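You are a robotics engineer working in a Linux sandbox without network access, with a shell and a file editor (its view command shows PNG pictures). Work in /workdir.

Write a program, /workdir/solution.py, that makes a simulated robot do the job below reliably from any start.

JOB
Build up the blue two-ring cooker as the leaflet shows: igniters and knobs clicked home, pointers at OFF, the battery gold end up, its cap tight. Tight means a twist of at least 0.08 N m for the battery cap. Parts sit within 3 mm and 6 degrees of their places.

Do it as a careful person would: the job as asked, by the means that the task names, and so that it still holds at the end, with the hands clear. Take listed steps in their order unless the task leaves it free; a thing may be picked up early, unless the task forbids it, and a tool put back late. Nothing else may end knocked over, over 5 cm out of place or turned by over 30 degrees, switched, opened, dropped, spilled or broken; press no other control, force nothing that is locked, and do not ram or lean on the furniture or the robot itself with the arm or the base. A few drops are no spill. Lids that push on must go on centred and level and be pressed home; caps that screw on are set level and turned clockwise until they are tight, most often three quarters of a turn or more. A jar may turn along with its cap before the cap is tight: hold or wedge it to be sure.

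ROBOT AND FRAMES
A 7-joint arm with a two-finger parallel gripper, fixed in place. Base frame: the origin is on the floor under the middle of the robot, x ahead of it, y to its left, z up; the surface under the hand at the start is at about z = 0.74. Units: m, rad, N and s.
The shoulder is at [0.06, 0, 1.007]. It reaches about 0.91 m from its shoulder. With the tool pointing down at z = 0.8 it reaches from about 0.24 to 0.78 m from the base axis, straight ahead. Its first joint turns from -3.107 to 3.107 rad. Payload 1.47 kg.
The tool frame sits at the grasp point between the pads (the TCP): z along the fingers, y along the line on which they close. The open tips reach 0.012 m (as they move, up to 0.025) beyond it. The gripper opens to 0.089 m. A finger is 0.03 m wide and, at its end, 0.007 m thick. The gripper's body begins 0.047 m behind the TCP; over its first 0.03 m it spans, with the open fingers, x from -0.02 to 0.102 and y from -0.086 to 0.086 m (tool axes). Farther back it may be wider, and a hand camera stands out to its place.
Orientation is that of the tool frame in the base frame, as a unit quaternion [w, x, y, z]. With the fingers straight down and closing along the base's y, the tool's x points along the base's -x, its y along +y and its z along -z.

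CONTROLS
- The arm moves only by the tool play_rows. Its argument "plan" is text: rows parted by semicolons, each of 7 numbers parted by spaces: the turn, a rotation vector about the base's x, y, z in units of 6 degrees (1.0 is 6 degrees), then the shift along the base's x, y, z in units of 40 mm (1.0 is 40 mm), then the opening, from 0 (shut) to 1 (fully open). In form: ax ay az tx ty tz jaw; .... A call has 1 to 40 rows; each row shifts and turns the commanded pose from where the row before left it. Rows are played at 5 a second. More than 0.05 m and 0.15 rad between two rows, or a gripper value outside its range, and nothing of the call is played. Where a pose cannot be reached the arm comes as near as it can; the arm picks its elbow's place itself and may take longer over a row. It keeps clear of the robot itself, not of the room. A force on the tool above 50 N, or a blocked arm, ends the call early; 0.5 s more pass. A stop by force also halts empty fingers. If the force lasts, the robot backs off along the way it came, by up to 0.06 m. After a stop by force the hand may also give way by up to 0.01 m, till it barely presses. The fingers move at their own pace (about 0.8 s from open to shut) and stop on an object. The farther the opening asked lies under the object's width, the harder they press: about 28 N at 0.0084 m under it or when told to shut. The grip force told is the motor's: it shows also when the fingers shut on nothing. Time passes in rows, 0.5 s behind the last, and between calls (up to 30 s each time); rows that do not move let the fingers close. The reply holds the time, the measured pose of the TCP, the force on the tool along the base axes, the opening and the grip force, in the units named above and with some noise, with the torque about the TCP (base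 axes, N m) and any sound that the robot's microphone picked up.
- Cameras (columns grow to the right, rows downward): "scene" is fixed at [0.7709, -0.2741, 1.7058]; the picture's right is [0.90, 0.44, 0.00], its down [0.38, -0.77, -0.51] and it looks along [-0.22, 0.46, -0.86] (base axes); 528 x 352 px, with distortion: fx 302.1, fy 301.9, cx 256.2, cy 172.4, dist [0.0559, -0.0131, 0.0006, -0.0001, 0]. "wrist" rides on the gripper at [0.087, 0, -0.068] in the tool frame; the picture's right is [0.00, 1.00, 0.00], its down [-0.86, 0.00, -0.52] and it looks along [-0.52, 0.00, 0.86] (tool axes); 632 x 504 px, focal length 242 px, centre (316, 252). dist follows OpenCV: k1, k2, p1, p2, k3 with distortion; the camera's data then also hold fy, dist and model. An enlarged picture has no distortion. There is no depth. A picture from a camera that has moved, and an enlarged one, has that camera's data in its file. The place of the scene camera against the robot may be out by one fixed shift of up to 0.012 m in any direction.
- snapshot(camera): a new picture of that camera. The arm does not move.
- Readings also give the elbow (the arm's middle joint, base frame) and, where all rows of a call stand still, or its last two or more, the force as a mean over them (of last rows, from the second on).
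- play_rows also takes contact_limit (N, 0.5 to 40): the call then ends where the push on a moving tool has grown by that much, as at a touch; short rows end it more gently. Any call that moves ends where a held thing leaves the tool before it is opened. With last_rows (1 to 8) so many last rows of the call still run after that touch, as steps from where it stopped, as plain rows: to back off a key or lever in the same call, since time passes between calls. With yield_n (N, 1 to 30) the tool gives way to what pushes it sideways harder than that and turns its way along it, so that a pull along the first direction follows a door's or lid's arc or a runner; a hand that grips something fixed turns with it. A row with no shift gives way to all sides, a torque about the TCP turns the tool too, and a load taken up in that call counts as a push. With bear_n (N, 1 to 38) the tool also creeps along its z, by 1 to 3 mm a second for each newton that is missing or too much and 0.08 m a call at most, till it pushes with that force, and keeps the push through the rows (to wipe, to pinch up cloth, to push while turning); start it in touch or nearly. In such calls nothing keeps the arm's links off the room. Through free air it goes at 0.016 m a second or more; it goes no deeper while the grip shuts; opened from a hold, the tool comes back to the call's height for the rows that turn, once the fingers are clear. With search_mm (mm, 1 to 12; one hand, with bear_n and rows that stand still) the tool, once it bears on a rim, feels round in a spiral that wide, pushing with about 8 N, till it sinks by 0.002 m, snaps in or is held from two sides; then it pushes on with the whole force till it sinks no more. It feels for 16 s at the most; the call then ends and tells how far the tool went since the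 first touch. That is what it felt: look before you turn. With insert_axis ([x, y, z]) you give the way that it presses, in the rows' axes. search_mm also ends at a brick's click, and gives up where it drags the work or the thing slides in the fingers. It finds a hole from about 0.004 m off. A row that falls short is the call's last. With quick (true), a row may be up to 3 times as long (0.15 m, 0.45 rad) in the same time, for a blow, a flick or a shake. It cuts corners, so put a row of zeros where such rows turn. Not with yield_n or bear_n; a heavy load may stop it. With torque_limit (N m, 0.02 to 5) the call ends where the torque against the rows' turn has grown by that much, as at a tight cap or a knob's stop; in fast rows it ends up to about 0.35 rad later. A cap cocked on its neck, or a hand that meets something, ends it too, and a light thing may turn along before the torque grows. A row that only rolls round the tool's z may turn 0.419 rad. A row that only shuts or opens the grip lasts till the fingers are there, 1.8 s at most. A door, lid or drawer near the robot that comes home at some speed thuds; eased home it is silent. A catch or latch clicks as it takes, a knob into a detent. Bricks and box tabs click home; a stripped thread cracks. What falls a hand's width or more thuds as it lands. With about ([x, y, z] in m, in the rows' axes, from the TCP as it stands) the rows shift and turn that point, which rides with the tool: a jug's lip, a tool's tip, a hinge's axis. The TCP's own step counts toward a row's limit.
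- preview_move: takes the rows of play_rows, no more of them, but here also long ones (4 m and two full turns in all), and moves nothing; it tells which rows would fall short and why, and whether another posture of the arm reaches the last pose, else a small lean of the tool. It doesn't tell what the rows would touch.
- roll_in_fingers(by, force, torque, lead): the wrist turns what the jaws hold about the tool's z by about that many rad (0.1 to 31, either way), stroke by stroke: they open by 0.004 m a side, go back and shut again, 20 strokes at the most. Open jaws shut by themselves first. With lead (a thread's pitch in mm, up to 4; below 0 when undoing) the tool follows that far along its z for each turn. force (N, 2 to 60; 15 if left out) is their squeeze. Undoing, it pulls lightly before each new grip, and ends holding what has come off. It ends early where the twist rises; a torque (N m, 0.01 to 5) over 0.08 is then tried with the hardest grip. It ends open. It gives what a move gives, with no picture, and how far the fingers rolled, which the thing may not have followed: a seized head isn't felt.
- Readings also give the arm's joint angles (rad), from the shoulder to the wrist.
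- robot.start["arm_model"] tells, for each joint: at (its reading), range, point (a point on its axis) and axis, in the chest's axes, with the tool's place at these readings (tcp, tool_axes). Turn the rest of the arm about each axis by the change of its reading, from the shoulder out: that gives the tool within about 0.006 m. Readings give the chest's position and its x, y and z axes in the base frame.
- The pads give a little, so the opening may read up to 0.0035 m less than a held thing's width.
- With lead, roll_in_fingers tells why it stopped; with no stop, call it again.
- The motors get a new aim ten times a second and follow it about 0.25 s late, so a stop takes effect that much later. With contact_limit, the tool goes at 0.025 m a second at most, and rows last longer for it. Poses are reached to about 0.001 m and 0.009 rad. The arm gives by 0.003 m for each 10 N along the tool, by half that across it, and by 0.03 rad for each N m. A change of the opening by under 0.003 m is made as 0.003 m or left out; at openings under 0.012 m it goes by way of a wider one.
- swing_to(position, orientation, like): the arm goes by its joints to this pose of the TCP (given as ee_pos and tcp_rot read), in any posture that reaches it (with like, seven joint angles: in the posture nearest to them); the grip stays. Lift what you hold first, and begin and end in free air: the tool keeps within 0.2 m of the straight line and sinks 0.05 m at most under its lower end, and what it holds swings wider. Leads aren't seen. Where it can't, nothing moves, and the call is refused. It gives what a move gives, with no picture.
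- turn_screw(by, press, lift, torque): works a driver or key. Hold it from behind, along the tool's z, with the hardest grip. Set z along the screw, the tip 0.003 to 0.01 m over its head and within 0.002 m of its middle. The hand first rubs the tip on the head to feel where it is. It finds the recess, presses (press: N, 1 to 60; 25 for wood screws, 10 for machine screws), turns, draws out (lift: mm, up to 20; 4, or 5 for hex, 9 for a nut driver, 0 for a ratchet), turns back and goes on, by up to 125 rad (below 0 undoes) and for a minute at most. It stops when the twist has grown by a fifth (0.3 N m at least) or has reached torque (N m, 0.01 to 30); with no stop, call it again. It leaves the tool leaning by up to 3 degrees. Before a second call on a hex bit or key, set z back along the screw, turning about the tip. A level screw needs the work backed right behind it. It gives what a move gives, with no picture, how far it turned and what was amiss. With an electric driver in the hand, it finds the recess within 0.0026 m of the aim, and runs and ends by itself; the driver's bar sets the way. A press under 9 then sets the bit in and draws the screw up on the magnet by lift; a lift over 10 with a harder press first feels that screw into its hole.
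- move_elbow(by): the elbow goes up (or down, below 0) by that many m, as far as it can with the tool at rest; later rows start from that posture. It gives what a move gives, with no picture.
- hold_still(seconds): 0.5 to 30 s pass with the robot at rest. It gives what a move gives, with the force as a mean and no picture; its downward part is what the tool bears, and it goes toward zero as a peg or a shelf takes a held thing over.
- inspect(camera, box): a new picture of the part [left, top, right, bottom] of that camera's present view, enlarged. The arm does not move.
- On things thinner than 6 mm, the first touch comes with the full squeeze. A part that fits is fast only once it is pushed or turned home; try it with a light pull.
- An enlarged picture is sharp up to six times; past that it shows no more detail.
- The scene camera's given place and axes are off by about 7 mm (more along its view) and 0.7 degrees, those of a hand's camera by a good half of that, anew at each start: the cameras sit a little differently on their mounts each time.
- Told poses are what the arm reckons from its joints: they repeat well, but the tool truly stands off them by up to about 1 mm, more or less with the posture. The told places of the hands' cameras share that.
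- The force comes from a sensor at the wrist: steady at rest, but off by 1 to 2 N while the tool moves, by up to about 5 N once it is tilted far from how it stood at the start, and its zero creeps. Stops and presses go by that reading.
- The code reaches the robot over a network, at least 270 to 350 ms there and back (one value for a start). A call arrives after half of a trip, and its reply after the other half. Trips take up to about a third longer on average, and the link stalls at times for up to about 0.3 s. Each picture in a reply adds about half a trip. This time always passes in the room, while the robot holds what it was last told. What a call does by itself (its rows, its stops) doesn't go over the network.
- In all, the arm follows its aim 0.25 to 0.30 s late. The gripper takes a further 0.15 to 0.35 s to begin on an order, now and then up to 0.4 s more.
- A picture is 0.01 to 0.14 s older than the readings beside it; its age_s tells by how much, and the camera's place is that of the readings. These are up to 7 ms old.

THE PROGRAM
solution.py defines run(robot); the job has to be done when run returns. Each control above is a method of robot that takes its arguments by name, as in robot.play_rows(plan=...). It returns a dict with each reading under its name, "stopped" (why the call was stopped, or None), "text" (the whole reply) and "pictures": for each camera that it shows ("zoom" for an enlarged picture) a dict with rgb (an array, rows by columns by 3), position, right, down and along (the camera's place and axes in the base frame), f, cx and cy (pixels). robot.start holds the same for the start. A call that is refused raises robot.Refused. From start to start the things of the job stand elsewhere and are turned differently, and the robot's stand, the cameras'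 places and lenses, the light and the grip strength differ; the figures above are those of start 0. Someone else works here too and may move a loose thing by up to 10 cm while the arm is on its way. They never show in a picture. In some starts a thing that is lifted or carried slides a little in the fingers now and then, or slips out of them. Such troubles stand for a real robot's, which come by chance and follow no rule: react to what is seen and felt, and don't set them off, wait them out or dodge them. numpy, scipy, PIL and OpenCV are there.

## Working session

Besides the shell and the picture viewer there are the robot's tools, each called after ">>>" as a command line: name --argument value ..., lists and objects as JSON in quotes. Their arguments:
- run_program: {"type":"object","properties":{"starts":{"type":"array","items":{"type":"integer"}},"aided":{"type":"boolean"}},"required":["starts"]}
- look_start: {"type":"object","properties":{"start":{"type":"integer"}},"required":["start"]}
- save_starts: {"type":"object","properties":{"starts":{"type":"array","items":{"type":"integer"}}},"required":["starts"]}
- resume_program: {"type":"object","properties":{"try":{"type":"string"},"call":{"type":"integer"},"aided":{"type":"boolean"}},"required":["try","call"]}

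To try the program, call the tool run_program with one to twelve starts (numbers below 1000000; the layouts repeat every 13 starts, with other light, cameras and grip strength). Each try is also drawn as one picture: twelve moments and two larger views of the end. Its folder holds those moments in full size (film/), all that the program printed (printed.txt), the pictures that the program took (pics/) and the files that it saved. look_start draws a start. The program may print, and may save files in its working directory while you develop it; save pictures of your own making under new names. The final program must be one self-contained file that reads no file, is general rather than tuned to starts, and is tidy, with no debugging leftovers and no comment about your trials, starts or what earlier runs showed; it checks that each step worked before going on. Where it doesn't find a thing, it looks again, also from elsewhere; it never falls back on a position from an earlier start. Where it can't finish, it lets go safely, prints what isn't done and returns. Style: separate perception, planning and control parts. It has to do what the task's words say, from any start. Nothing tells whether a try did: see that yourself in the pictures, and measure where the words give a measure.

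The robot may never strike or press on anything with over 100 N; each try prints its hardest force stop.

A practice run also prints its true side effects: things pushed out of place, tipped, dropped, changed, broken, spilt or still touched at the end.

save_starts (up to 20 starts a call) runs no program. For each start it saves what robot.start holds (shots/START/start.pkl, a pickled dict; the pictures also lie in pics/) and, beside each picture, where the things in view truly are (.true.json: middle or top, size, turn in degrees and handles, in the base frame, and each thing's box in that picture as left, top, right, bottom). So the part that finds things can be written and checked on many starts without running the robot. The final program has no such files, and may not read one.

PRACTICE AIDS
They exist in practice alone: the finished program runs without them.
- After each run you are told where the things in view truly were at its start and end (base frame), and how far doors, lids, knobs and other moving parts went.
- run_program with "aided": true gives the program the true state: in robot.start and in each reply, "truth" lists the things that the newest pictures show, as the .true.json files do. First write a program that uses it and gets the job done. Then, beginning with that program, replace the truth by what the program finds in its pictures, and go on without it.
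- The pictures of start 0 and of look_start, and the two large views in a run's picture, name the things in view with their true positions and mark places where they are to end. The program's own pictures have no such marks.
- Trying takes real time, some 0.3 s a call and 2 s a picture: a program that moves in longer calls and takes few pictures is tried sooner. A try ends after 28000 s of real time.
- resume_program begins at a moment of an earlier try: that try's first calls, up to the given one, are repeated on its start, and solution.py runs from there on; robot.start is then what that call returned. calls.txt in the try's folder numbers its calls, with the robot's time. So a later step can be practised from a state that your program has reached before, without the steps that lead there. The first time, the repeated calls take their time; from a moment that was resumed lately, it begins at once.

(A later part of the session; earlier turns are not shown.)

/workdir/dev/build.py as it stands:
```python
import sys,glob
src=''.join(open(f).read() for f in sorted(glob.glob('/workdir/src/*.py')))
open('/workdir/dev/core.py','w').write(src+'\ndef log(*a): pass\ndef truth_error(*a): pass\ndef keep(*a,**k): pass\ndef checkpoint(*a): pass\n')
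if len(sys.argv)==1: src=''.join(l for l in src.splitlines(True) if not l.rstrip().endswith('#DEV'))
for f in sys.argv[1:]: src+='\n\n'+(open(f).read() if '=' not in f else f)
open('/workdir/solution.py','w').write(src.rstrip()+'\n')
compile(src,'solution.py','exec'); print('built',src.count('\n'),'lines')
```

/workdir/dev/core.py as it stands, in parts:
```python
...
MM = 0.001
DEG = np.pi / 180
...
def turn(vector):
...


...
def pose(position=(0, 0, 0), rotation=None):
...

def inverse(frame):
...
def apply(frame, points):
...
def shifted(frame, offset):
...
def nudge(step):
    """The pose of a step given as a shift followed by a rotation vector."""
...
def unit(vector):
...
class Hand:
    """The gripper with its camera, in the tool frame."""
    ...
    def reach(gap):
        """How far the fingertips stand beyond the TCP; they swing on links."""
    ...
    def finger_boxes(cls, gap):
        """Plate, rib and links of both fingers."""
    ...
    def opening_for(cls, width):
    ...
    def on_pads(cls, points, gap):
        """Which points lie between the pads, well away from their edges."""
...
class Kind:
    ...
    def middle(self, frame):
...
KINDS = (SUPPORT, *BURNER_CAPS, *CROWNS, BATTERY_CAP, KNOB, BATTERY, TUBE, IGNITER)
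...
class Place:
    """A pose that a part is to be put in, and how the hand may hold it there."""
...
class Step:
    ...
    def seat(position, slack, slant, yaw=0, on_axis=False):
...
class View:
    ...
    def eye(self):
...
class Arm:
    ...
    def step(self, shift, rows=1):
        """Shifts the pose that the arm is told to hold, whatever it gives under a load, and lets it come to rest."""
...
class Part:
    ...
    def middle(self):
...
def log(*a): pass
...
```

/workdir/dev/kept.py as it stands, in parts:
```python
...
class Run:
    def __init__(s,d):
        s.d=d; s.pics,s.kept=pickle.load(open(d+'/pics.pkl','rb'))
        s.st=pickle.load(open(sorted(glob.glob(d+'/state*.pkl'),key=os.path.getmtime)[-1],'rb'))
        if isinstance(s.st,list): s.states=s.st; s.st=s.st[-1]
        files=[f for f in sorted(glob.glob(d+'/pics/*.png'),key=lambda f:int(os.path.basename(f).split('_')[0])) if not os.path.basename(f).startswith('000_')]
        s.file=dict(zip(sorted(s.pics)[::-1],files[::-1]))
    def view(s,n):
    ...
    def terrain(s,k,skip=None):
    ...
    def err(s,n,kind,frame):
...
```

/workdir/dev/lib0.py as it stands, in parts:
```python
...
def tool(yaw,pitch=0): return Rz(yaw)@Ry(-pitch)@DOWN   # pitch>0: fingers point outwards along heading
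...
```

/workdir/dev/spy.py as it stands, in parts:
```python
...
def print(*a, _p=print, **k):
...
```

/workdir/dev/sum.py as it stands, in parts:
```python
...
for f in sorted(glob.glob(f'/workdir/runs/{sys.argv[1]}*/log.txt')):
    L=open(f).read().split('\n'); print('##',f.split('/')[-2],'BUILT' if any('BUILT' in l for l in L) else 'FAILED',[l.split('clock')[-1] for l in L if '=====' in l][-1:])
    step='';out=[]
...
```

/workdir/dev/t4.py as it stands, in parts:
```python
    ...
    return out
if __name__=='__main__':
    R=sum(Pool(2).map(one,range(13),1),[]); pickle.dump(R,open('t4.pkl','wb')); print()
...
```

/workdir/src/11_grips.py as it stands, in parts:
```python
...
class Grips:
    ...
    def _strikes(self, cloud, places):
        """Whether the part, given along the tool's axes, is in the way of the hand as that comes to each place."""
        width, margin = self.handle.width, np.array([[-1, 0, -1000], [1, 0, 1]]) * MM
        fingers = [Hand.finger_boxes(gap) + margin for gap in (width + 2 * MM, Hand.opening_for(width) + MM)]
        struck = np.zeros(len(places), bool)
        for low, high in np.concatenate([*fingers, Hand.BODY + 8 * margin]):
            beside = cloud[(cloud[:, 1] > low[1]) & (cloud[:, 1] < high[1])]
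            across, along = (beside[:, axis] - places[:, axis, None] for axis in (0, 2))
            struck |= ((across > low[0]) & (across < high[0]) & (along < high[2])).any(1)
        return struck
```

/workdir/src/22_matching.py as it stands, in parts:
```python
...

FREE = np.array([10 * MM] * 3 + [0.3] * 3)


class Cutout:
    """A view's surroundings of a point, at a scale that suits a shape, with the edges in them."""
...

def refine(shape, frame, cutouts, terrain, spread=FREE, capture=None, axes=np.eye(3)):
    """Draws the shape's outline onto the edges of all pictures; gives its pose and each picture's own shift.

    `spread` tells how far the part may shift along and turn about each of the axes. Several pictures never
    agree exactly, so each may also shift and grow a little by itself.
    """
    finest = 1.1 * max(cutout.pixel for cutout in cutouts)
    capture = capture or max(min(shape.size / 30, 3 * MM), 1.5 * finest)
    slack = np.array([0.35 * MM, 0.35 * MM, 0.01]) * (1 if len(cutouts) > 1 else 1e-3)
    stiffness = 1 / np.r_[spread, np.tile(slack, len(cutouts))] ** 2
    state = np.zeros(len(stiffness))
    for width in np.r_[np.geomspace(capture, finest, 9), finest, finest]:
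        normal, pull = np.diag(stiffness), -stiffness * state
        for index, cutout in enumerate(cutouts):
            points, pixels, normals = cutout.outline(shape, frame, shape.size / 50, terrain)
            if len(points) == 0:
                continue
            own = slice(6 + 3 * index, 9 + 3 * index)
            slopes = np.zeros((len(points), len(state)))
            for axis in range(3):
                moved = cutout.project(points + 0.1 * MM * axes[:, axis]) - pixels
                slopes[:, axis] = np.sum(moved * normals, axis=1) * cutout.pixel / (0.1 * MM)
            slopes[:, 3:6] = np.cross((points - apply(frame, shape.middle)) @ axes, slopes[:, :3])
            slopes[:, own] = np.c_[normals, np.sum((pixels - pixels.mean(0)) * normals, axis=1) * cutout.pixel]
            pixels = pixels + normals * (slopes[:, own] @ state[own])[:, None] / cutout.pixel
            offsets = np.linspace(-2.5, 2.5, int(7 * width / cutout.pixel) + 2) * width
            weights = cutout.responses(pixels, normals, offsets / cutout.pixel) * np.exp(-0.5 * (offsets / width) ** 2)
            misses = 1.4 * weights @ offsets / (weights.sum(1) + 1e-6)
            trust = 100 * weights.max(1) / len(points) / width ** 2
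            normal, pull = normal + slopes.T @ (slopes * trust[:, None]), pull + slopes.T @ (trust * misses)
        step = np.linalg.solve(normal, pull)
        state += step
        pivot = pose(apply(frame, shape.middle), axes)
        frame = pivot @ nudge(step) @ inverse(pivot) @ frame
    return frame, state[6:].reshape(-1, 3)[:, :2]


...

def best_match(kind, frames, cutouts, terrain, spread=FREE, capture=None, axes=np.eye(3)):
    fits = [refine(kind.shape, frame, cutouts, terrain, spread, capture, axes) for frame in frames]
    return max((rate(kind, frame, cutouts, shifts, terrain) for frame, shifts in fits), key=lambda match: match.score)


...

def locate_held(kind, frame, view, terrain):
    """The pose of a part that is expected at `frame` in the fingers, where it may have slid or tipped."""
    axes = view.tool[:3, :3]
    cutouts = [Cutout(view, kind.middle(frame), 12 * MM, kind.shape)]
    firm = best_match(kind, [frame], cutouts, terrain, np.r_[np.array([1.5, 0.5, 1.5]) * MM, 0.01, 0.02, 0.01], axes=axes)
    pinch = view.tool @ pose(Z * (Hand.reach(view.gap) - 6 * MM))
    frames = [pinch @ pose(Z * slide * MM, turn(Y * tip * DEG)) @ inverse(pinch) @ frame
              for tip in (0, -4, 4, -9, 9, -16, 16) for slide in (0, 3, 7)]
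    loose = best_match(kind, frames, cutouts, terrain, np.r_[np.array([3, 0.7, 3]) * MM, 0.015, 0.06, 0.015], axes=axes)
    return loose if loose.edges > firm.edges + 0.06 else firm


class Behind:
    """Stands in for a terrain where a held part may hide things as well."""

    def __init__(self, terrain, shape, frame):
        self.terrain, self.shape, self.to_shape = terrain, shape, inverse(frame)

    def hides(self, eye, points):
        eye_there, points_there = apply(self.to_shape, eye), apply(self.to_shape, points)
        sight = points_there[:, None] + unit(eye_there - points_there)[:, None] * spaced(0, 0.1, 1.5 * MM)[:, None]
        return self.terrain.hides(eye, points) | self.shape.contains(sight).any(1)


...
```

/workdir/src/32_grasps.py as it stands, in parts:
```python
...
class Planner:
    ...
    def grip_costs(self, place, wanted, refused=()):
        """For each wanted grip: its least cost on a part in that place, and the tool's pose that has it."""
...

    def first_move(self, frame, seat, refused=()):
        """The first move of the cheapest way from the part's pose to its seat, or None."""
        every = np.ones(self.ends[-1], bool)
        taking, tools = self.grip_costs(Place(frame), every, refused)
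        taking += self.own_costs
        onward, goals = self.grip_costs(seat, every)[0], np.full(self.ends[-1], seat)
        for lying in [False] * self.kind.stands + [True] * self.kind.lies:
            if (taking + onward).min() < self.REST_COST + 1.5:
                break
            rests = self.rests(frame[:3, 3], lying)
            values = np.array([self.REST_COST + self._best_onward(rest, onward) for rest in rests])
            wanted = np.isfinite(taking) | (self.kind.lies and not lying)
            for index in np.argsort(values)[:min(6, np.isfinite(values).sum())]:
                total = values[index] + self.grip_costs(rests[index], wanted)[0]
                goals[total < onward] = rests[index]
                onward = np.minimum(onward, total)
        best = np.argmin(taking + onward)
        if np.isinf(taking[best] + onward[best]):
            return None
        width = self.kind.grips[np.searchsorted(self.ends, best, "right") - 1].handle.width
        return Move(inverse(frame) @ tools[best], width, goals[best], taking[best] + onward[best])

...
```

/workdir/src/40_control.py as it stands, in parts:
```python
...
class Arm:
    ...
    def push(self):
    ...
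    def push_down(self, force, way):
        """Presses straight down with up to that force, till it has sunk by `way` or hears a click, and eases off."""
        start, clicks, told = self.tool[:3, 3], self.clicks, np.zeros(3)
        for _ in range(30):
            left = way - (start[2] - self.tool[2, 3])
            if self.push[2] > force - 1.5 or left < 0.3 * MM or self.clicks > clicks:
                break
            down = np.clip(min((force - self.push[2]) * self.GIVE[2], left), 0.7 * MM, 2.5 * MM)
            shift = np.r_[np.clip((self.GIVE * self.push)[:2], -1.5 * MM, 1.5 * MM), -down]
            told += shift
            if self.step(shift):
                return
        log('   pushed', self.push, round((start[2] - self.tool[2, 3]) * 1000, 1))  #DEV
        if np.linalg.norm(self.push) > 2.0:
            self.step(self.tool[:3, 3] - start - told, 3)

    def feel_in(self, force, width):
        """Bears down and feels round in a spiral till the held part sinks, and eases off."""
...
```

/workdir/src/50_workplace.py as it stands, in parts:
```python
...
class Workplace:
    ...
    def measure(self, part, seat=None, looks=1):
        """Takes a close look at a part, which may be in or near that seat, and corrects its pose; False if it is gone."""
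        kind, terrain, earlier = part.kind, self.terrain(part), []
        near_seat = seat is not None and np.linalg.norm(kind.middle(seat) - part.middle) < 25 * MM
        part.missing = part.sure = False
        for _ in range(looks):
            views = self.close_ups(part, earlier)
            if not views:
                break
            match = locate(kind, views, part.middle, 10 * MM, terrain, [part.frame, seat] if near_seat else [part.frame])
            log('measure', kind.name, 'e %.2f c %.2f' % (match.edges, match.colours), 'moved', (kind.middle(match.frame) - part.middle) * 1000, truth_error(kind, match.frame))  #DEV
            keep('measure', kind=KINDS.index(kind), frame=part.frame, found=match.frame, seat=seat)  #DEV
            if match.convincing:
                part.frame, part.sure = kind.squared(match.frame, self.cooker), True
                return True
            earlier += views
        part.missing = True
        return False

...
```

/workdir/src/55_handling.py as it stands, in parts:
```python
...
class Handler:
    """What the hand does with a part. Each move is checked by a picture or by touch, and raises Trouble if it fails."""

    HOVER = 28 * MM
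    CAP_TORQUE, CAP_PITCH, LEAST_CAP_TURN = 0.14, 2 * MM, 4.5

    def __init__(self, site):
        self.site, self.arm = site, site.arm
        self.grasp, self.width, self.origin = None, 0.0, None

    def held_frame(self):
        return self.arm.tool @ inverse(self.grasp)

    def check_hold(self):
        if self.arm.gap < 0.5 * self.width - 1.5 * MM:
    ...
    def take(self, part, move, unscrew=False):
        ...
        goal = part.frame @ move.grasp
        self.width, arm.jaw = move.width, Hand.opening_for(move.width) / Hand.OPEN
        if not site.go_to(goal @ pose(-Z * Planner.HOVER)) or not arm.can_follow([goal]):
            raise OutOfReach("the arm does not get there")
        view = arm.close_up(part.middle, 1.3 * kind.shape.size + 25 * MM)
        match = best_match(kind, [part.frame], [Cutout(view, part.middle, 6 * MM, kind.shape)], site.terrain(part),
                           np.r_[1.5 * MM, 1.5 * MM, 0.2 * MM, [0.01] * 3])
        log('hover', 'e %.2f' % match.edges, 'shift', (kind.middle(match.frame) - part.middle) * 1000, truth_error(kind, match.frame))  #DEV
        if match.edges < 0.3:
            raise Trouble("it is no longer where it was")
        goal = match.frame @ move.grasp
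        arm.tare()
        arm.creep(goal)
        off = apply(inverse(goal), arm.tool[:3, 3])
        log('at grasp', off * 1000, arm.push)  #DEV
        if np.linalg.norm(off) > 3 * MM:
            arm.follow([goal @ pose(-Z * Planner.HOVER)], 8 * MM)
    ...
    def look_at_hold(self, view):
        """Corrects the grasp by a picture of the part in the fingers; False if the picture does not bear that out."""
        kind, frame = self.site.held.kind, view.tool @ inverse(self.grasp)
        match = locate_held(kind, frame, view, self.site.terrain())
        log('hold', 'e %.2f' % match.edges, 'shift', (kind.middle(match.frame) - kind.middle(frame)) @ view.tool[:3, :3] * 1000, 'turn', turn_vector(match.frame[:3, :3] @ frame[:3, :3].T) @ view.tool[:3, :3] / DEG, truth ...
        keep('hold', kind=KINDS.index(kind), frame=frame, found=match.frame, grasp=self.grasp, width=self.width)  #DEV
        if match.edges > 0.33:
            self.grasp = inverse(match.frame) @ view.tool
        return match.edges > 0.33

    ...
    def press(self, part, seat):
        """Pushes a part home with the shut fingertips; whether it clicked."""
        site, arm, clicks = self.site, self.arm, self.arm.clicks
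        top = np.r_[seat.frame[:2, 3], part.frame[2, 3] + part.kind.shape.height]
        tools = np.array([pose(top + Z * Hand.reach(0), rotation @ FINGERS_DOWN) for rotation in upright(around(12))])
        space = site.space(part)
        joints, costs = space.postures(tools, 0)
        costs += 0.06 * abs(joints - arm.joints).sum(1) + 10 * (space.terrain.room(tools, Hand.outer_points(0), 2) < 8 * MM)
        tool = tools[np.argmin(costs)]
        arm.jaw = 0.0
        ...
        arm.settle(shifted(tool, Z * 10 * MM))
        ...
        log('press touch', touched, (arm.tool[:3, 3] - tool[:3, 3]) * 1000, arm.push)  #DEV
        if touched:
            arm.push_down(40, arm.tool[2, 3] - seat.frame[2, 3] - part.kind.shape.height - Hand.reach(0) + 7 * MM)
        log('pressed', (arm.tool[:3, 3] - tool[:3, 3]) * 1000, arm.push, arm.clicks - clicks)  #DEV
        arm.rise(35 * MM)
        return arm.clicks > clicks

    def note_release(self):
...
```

```bash
cd /workdir; python3 - <<'E'
import re
p='src/22_matching.py'; s=open(p).read()
s=s.replace('''def refine(shape, frame, cutouts, terrain, spread=FREE, capture=None, axes=np.eye(3)):
    """Draws the shape's outline onto the edges of all pictures; gives its pose and each picture's own shift.

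    `spread` tells how far the part may shift along and turn about each of the axes. Several pictures never
    agree exactly, so each may also shift and grow a little by itself.
    """
    finest = 1.1 * max(cutout.pixel for cutout in cutouts)
    capture = capture or max(min(shape.size / 30, 3 * MM), 1.5 * finest)
    slack = np.array([0.35 * MM, 0.35 * MM, 0.01]) * (1 if len(cutouts) > 1 else 1e-3)
''','''def refine(shape, frame, cutouts, terrain, spread=FREE, capture=None, pivot=None):
    """Draws the shape's outline onto the edges of all pictures; gives its pose and each picture's own shift.

    `spread` tells how far the part may shift along and turn about each axis of the pivot. Several pictures never
    agree exactly, so each may also shift a little by itself; and each may grow, as size tells little of distance.
    """
    finest = 1.1 * max(cutout.pixel for cutout in cutouts)
    capture = capture or max(min(shape.size / 30, 3 * MM), 1.5 * finest)
    pivot = pose(apply(frame, shape.middle)) if pivot is None else pivot
    axes = pivot[:3, :3]
    slack = [0.35 * MM, 0.35 * MM, 0.01] if len(cutouts) > 1 else [1e-6, 1e-6, 0.5 * MM / shape.size]
''')
s=s.replace("np.cross((points - apply(frame, shape.middle)) @ axes, slopes[:, :3])","np.cross((points - pivot[:3, 3]) @ axes, slopes[:, :3])")
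s=s.replace('''        pivot = pose(apply(frame, shape.middle), axes)
        frame = pivot @ nudge(step) @ inverse(pivot) @ frame
''','''        frame = pivot @ nudge(step) @ inverse(pivot) @ frame
        pivot = shifted(pivot, axes @ step[:3])
''')
s=s.replace('''def best_match(kind, frames, cutouts, terrain, spread=FREE, capture=None, axes=np.eye(3)):
    fits = [refine(kind.shape, frame, cutouts, terrain, spread, capture, axes) for frame in frames]''','''def best_match(kind, frames, cutouts, terrain, spread=FREE, pivot=None):
    fits = [refine(kind.shape, frame, cutouts, terrain, spread, pivot=pivot) for frame in frames]''')
a=s.index('def locate_held'); b=s.index('class Behind')
s=s[:a]+'''def locate_held(kind, frame, view, terrain):
    """The pose of a part that is expected at `frame` in the fingers, where it may have slid down or tipped."""
    cloud = apply(inverse(view.tool) @ frame, kind.shape.cloud)
    pinched = cloud[Hand.on_pads(cloud, view.gap)]
    downhill = unit(Z - view.tool[2, :3] * [1, 0, 1])
    pinch = view.tool @ pose(pinched.mean(0) if len(pinched) else cloud.mean(0), turn(Y * np.arcsin(downhill[0])))
    cutouts = [Cutout(view, kind.middle(frame), 12 * MM, kind.shape)]
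    firm = best_match(kind, [frame], cutouts, terrain, HELD_FIRMLY, pinch)
    frames = [pinch @ pose(Z * slide * MM, turn(Y * tip * DEG)) @ inverse(pinch) @ frame
              for tip in (0, -4, 4, -9, 9, -16, 16) for slide in (0, 3, 7)]
    loose = best_match(kind, frames, cutouts, terrain, HELD_LOOSELY, pinch)
    return loose if loose.edges > firm.edges + 0.06 else firm


'''+s[b:]
s=s.replace('''FREE = np.array([10 * MM] * 3 + [0.3] * 3)
''','''# How far a shape may shift and turn while it is fitted.
FREE = np.array([10 * MM, 10 * MM, 10 * MM, 0.3, 0.3, 0.3])
HELD_FIRMLY = np.array([0.7 * MM, 0.5 * MM, 1.2 * MM, 0.01, 0.02, 0.01])
HELD_LOOSELY = np.array([0.7 * MM, 0.7 * MM, 4 * MM, 0.015, 0.08, 0.015])
''')
open(p,'w').write(s)
p='src/11_grips.py'; s=open(p).read()
s=s.replace('''        width, margin = self.handle.width, np.array([[-1, 0, -1000], [1, 0, 1]]) * MM
        fingers = [Hand.finger_boxes(gap) + margin for gap in (width + 2 * MM, Hand.opening_for(width) + MM)]
''','''        width, margin = self.handle.width, np.array([[-1, 0, -1000], [1, 0, 1]]) * MM
        gaps = [Hand.opening_for(width) + MM] + ([] if self.handle.whole else [width + 2 * MM])
        fingers = [Hand.finger_boxes(gap) + margin for gap in gaps]
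''')
open(p,'w').write(s)
E
python3 dev/build.py; cd dev; cat > h5.py <<'E'
from kept import *
from multiprocessing import Pool
def one(d):
    try: R=Run(d)
    except Exception as e: return []
    out=[]
    for k in R.kept:
        if k['tag']!='hold': continue
        kind=KINDS[k['kind']]; v=R.view(k['n'])
        m=locate_held(kind,k['frame'],v,R.terrain(k))
        E=[R.err(k['n'],kind,f) for f in (k['frame'],k['found'],m.frame)]
        if not E[0]: continue
        out.append([d[-11:],k['n'],kind.name,np.array([np.array(e[1:e.index(']')].split(),float) for e in E]),m.edges,E[2][E[2].index(']')+1:]])
    if out:
        bias=np.median([o[3][0] for o in out],axis=0)
        for o in out: o[3]=o[3]-bias
    return out
if __name__=='__main__':
    O=sum(Pool(2).map(one,[d for d in sorted(glob.glob('/workdir/runs/01[56]*')) if os.path.exists(d+'/pics.pkl')]),[])
    H=np.array([np.linalg.norm(o[3][:,:2],axis=1) for o in O]); V=np.array([abs(o[3][:,2]) for o in O]); np.set_printoptions(precision=2)
    print(len(O),'horizontal: expected, old, new',np.sqrt((H**2).mean(0)),np.median(H,axis=0),'vertical',np.sqrt((V**2).mean(0))); np.set_printoptions(precision=1)
    for o,h in zip(O,H):
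        if h[1:].max()>1.4 or o[4]<.4 or abs(o[3][:,2]).max()>2: print(o[0],o[1],o[2],*o[3],'e%.2f'%o[4],o[5])
E
export OMP_NUM_THREADS=1 OPENBLAS_NUM_THREADS=1; time python3 h5.py | sed 's/  */ /g'
```

```text
built 2063 lines
111 horizontal: expected, old, new [0.96 1.18 0.7 ] [0.6 0.62 0.49] vertical [1.32 0.59 0.52]
/015_start0 111 igniter [-1.5 0.3 -0.4] [-1.6 0.9 0.1] [-1.3 0.7 0.3] e0.55 t1/0
/015_start0 463 large crown [-0.9 0.2 2.6] [-0.7 -0.2 0.1] [-1.2 -0. 0.6] e0.56 t1/1
016_start13 162 igniter [-1.1 1.4 -0.2] [-1.1 0.8 -0.5] [-1.2 0.9 -0.5] e0.47 t90/90
016_start15 109 igniter [0.2 0.5 0. ] [-0.2 9.1 -1.5] [0. 0.8 0.1] e0.39 t2/1
016_start15 243 igniter [-0.1 1.1 -1.3] [ 1.4 1.1 -1.2] [ 0.3 1.1 -0.3] e0.53 t90/90
016_start15 716 knob [-0.8 -0.1 -0.1] [-1.4 -0.9 -1.5] [-0.7 -0.2 -0.7] e0.62 t2/1
016_start20 462 pan support [-0.1 -1.1 5.5] [0.2 0.2 1.1] [0.1 0.3 1.1] e0.68 t4/5
016_start20 496 pan support [-0.4 5.7 8.9] [-0.2 0.3 0.2] [-0.1 -2.1 0.1] e0.52 t13/16
016_start21 560 battery [-0.8 -0.8 0. ] [-1.4 -0.8 -0.9] [-1. -0.5 -0.6] e0.72 t0/0
016_start23 470 pan support [ 1.4 -1.6 3.9] [ 0.1 -0.5 0.5] [ 0.1 -0.5 0.3] e0.64 t4/4
016_start23 504 pan support [ 1.1 -1.1 3.1] [-0.1 -0.2 0.1] [-0.1 -0.2 -0. ] e0.61 t3/3
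016_start23 601 knob [ 0.8 -0. 3.6] [-0.1 -0.2 -0.2] [-1.4 -0. -1.4] e0.63 t2/4
016_start23 654 knob [-2.8 -0.2 2.1] [-1.4 -0.2 -1.8] [-2.3 -0.2 -3. ] e0.66 t3/1
real	1m4.041s
user	1m50.033s
sys	0m0.322s
```

```bash
cd /workdir/dev; export OMP_NUM_THREADS=1 OPENBLAS_NUM_THREADS=1; cp core.py core0.py; for c in "1.5 0.5" "2 0.3" "3 0.3"; do set -- $c; sed -e "s/HELD_LOOSELY = np.array(\[0.7/HELD_LOOSELY = np.array([$1/" -e "s/1e-6, 0.5 \* MM \/ shape.size/1e-6, $2 * MM \/ shape.size/" core0.py > core.py; echo == $c; python3 h5.py | sed 's/  */ /g' | grep -E "horiz|109|496|601|654|463"; done; cp core0.py core.py; rm core0.py
```

```text
== 1.5 0.5
111 horizontal: expected, old, new [0.96 1.18 0.66] [0.6 0.62 0.47] vertical [1.32 0.59 0.46]
/015_start0 463 large crown [-0.9 0.2 2.6] [-0.7 -0.2 0.1] [-1.2 -0. 0.6] e0.56 t1/1
016_start15 109 igniter [0.2 0.5 0. ] [-0.2 9.1 -1.5] [-0. 0.9 0.1] e0.39 t2/1
016_start20 496 pan support [-0.4 5.7 8.9] [-0.2 0.3 0.2] [-0.2 0.2 0. ] e0.64 t16/16
016_start23 601 knob [ 0.8 -0. 3.6] [-0.1 -0.2 -0.2] [-1.3 -0. -1.2] e0.63 t2/4
016_start23 654 knob [-2.8 -0.2 2.1] [-1.4 -0.2 -1.8] [-1.7 -0.2 -2. ] e0.67 t2/1
== 2 0.3
111 horizontal: expected, old, new [0.96 1.18 0.88] [0.6 0.62 0.47] vertical [1.32 0.59 0.46]
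/015_start0 463 large crown [-0.9 0.2 2.6] [-0.7 -0.2 0.1] [-1. -0.1 0.4] e0.57 t1/1
016_start15 109 igniter [0.2 0.5 0. ] [-0.2 9.1 -1.5] [-0.1 6.2 -1.2] e0.45 t3/1
016_start20 496 pan support [-0.4 5.7 8.9] [-0.2 0.3 0.2] [-0.2 0.2 0.1] e0.64 t16/16
016_start23 601 knob [ 0.8 -0. 3.6] [-0.1 -0.2 -0.2] [ 0.5 -0.2 0.3] e0.59 t2/4
016_start23 654 knob [-2.8 -0.2 2.1] [-1.4 -0.2 -1.8] [-1.5 -0.2 -1.8] e0.67 t2/1
== 3 0.3
111 horizontal: expected, old, new [0.96 1.18 0.97] [0.6 0.62 0.47] vertical [1.32 0.59 0.48]
/015_start0 463 large crown [-0.9 0.2 2.6] [-0.7 -0.2 0.1] [-1. -0.1 0.4] e0.57 t1/1
016_start15 109 igniter [0.2 0.5 0. ] [-0.2 9.1 -1.5] [-0.5 7.5 -1.4] e0.48 t3/1
016_start20 496 pan support [-0.4 5.7 8.9] [-0.2 0.3 0.2] [-0.2 0.2 0.1] e0.64 t16/16
016_start23 601 knob [ 0.8 -0. 3.6] [-0.1 -0.2 -0.2] [ 0.5 -0.2 0.3] e0.59 t2/4
016_start23 654 knob [-2.8 -0.2 2.1] [-1.4 -0.2 -1.8] [-1.5 -0.2 -1.9] e0.67 t2/1
```

```bash
cd /workdir; python3 - <<'E'
def sub(p,*pairs):
    s=open('src/'+p).read()
    for a,b in pairs:
        assert s.count(a)==1,(p,a,s.count(a)); s=s.replace(a,b)
    open('src/'+p,'w').write(s)
sub('22_matching.py',("HELD_LOOSELY = np.array([0.7","HELD_LOOSELY = np.array([1.5"))
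sub('50_workplace.py',("        part.missing = part.sure = False\n","        was_sure, part.missing, part.sure = part.sure, False, False\n"),
 ("            if match.convincing:\n","            stayed = was_sure and np.linalg.norm(kind.middle(match.frame) - part.middle) < 2.5 * MM\n            if match.convincing or stayed and match.edges > 0.5:\n"))
sub('55_handling.py',("    HOVER = 28 * MM\n","    HOVER = 28 * MM\n    LEAST_EDGES = 0.26                  # the share of a part's outline that bears out where it is expected\n    PRESS_FORCE = 40\n"),
 ("if match.edges < 0.3:","if match.edges < self.LEAST_EDGES:"),
 ("        if match.edges > 0.33:\n","        if match.edges > self.LEAST_EDGES:\n"),("return match.edges > 0.33","return match.edges > self.LEAST_EDGES"),
 ('"""Pushes a part home with the shut fingertips; whether it clicked."""','"""Pushes a part home with the shut fingertips; whether it clicked, or was home already and bore the force."""'),
 ('''        if touched:
            arm.push_down(40, arm.tool[2, 3] - seat.frame[2, 3] - part.kind.shape.height - Hand.reach(0) + 7 * MM)
''','''        lowest = seat.frame[2, 3] + part.kind.shape.height + Hand.reach(0) - 7 * MM
        borne = touched and arm.push_down(self.PRESS_FORCE, arm.tool[2, 3] - lowest) > self.PRESS_FORCE - 2
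'''),
 ("        return arm.clicks > clicks\n","        return arm.clicks > clicks or borne\n"))
sub('40_control.py',('''        """Presses straight down with up to that force, till it has sunk by `way` or hears a click, and eases off."""
''','''        """Presses down with up to that force, till it has sunk by `way` or hears a click; gives the force it came to."""
'''),
 ("                return\n        log('   pushed'","                return 0.0\n        reached = self.push[2]\n        log('   pushed'"),
 ("            self.step(self.tool[:3, 3] - start - told, 3)\n","            self.step(self.tool[:3, 3] - start - told, 3)\n        return reached\n"))
sub('32_grasps.py',('''    def first_move(self, frame, seat, refused=()):
        """The first move of the cheapest way from the part's pose to its seat, or None."""
        every = np.ones(self.ends[-1], bool)
        taking, tools = self.grip_costs(Place(frame), every, refused)
''','''    def first_move(self, frame, seat, refused=()):
        """The first move of the cheapest way from the part's pose to its seat, or None."""
        return self._first_move(Place(frame), seat, refused) or self._first_move(Place(frame, 2.5 * MM), seat, refused)

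    def _first_move(self, origin, seat, refused):
        frame, every = origin.frame, np.ones(self.ends[-1], bool)
        taking, tools = self.grip_costs(origin, every, refused)
'''))
E
sed -i "s/'BUILT' if any('BUILT' in l for l in L)/'BUILT' if any('PRINT BUILT' in l for l in L)/" dev/sum.py
python3 dev/build.py; cd dev; export OMP_NUM_THREADS=1 OPENBLAS_NUM_THREADS=1; N=2 python3 t9.py | grep -E "NONE|NOPUT|w26"; cat t_close.py | head -30; cat mock.py
```

```text
built 2071 lines
 1 left igniter       tilt  90 | c7.4 w26 pick0 put0 lie[299 -36] | c2.1 w9 pick60 put30 3.0s
 3 right igniter      tilt  90 | c7.5 w26 pick15 put15 lie[117  15] | c1.9 w9 pick68 put23 2.9s
 4 left igniter       tilt  90 | c7.2 w26 pick0 put0 lie[-113    8] | c1.9 w9 pick68 put23 3.1s
 4 right igniter      tilt  90 | c6.4 w26 pick0 put0 lie[-113    8] | c1.9 w9 pick68 put23 3.4s
 7 left igniter       tilt  90 | c6.3 w26 pick0 put0 lie[-121    1] | c1.9 w9 pick68 put23 3.4s
 9 left igniter       tilt  90 | c6.8 w26 pick15 put0 lie[117  15] | c1.9 w9 pick68 put23 3.3s
 9 right igniter      tilt  90 | c7.7 w26 pick0 put0 lie[321 -40] | c2.4 w9 pick60 put30 3.1s
12 right igniter      tilt  90 | c6.4 w26 pick0 put0 lie[-121    8] | c1.9 w9 pick68 put23 3.1s
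import sys; sys.path.insert(0,'/workdir/dev')
from data import *
from multiprocessing import Pool
NAMES={'mixing tube':TUBE,'large burner crown':CROWNS[0],'small burner crown':CROWNS[1],'large burner cap':BURNER_CAPS[0],'small burner cap':BURNER_CAPS[1],'round pan support':SUPPORT,'igniter battery':BATTERY,'spark igniter':IGNITER,'control knob':KNOB,'battery cap':BATTERY_CAP}
def draw(c,shape,frame,shift=np.zeros(2),size=150):
    k=size/c.side; im=cv2.resize(np.clip(c.resampled(c.view.rgb)[...,::-1],0,255).astype(np.uint8),(size,size),interpolation=cv2.INTER_AREA)
    _,px,_=c.outline(shape,frame,shape.size/60,None)
    for u in (px+shift/c.pixel+.5)*k: 
        if 0<=u[0]<size and 0<=u[1]<size: im[int(u[1]),int(u[0])]=(0,255,0)
    return im

GT=pickle.load(open('/workdir/dev/gt.pkl','rb'))
def gt(s): return [(NAMES[n],g,i) for s_,n,g,i,_ in GT if s_==s]
def turn_err(k,a,b):
    e=angle_between(a[:3,2],b[:3,2])
    if k is TUBE: e=min(e,np.pi-e)
    if k is KNOB: e=max(e,angle_between(a[:3,0],b[:3,0]))
    if k is SUPPORT: e=max(e,min(angle_between(a[:3,0],s*b[:3,j]) for s in(1,-1) for j in(0,1)))
    return e/DEG
"""Control-flow test: a kinematic fake robot; perception results are replaced by the fake's truth."""
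import sys; sys.path.insert(0,'/workdir/dev')
import core; from t_close import *
S=int(sys.argv[1]); rng=np.random.default_rng(int(sys.argv[2]) if len(sys.argv)>2 else 0); P=float(sys.argv[3]) if len(sys.argv)>3 else 0
D=data(S); start=pickle.load(open(f'/workdir/shots/{S}/start.pkl','rb')); TRUE=[[k,g.copy()] for k,g,_ in gt(S)]
class Fake:
    Refused=type('Refused',(Exception,),{})
    def __init__(s):
        s.start=start; s.K=Kinematics(start); s.tool=pose(start['ee_pos'],FINGERS_DOWN); s.q=np.array(start['joint angles']); s.gap=.0888; s.held=None; s.n=0; s.fz=0
    def reply(s,stopped=None,**k):
        s.n+=1; s.q=s.K.solve(s.tool[None],s.q)[0][0]
        return dict(k,stopped=stopped,text='every row is in reach',clock=s.n,ee_pos=s.tool[:3,3].copy(),tcp_rot=np.roll(Rotation.from_matrix(s.tool[:3,:3]).as_quat(),1),ft_force=[0,0,s.fz],finger_gap=s.gap,**{'joint angles':s.q})
    def play_rows(s,plan,**o):
        rows=np.array([r.split() for r in plan.split(';')],float); assert len(rows)<=40 and np.linalg.norm(rows[:,3:6],axis=1).max()*.04<=.05 and np.linalg.norm(rows[:,:3],axis=1).max()*6*DEG<=.15
        for r in rows:
            s.tool=pose(s.tool[:3,3]+r[3:6]*.04,turn(r[:3]*6*DEG)@s.tool[:3,:3]); s.q=s.K.solve(s.tool[None],s.q)[0][0]
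        want=rows[-1,6]*.0888
        if s.held and want>0: s.held=None
        if want==0 and s.gap>0 and not s.held and not rows[:,:6].any():
            t=min([t for t in TRUE if t[0] is JOB.pending[0].kind],key=lambda t:np.linalg.norm(apply(t[1],t[0].shape.sparse)-apply(s.tool,Z*.018),axis=1).min()); s.held=(t,inverse(s.tool)@t[1]); s.gap=JOB.hand.width-.0005
        if s.held: s.held[0][1]=s.tool@s.held[1]
        else: s.gap=want
        if s.held and len(rows)>8 and not o and rng.random()<P:
            t=s.held[0]; s.held=None; s.gap=0; pts,rad=JOB.site.terrain().bare_spots(); ok=rad>t[0].shape.size/2+.005 if t[0] is not SUPPORT else rad>.075
            t[1]=t[0].resting(t[0].rests[-1] if t[0].lies and t[0] is not BATTERY_CAP else np.eye(3),pts[ok][np.linalg.norm(pts[ok]-s.tool[:3,3],axis=1).argmin()]); return s.reply('the held thing left the tool')
        if s.gap==0 and o.get('contact_limit')==2.0: s.tool=shifted(s.tool,Z*.007); s.touch=1; return s.reply('touch')
        if s.gap==0 and not o and getattr(s,'touch',0): s.touch=0; return s.reply(heard='snap')
        if s.held and o.get('contact_limit')==4.0 and rng.random()<P*3: s.tool=shifted(s.tool,Z*.012); return s.reply('touch')
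        if s.held and 'bear_n' in o and rng.random()<.7: s.tool=shifted(s.tool,-Z*.011); s.held[0][1]=s.tool@s.held[1]
        return s.reply()
    def preview_move(s,plan): return s.reply()
    def swing_to(s,position,orientation,like):
        s.tool=pose(position,Rotation.from_quat(np.roll(orientation,-1)).as_matrix()); s.q=np.array(like); return s.reply()
    def roll_in_fingers(s,by,torque,lead):
        if by<0: return s.reply()
        s.held=None; s.gap=.044; return s.reply('torque asked',**{'fingers rolled':6. if rng.random()>P*4 else 1.})
    def inspect(s,camera,box):
        c=s.tool@D['mount']; return {'pictures':{'zoom':dict(rgb=np.zeros((504,632,3),np.uint8),f=600,cx=316,cy=252,position=c[:3,3],right=c[:3,0],down=c[:3,1],along=c[:3,2])}}
def near(kind,p,lim=.015):
    t=min((t for t in TRUE if t[0] is kind),key=lambda t:np.linalg.norm(kind.middle(t[1])-p))
    return Match(t[1],.7,.7) if np.linalg.norm(kind.middle(t[1])-p)<lim else Match(pose(p),.2,0)
core.locate=lambda kind,views,p,reach,terrain,hints=():near(kind,p)
core.best_match=lambda kind,frames,*a,**k:near(kind,kind.middle(frames[0]))
core.refine=lambda shape,frame,*a,**k:(frame,0)
core.find_parts=lambda kind,count,views,terrain,*a:[Match(t[1],.7,.7) for t in TRUE if t[0] is kind and all(np.linalg.norm(f[:3,3]-t[1][:3,3])>.004 for _,f in terrain.things)]
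def cal(s,v): s.cooker=D['cooker']
Workplace.find_cooker=lambda s:None; Workplace.calibrate=cal
A0=Assembly.__init__
def init(s,site):
    global JOB; JOB=s; A0(s,site)
Assembly.__init__=init
if len(sys.argv)>4: core.log=print
t0=time.time(); F=Fake(); core.run(F); print(S,'calls',F.n,'rounds',list(JOB.rounds.values()),'%.0fs'%(time.time()-t0))
```

```bash
cd /workdir/dev; export OMP_NUM_THREADS=1 OPENBLAS_NUM_THREADS=1; (python3 mock.py 3 2 0.1 | tail -12) & python3 mock.py 12 1 0.05 | tail; wait; cd ..; python3 dev/build.py dev/spy.py
```

```text
battery cap: it slipped out of the fingers
The cooker is built up.
12 calls 548 rounds [4, 4, 2, 2, 2, 2, 4, 4, 4, 4, 3, 4, 3, 3] 47s
The cooker is built up.
3 calls 520 rounds [4, 3, 3, 3, 2, 2, 3, 3, 3, 3, 2, 2, 3, 3] 60s
built 2159 lines
```

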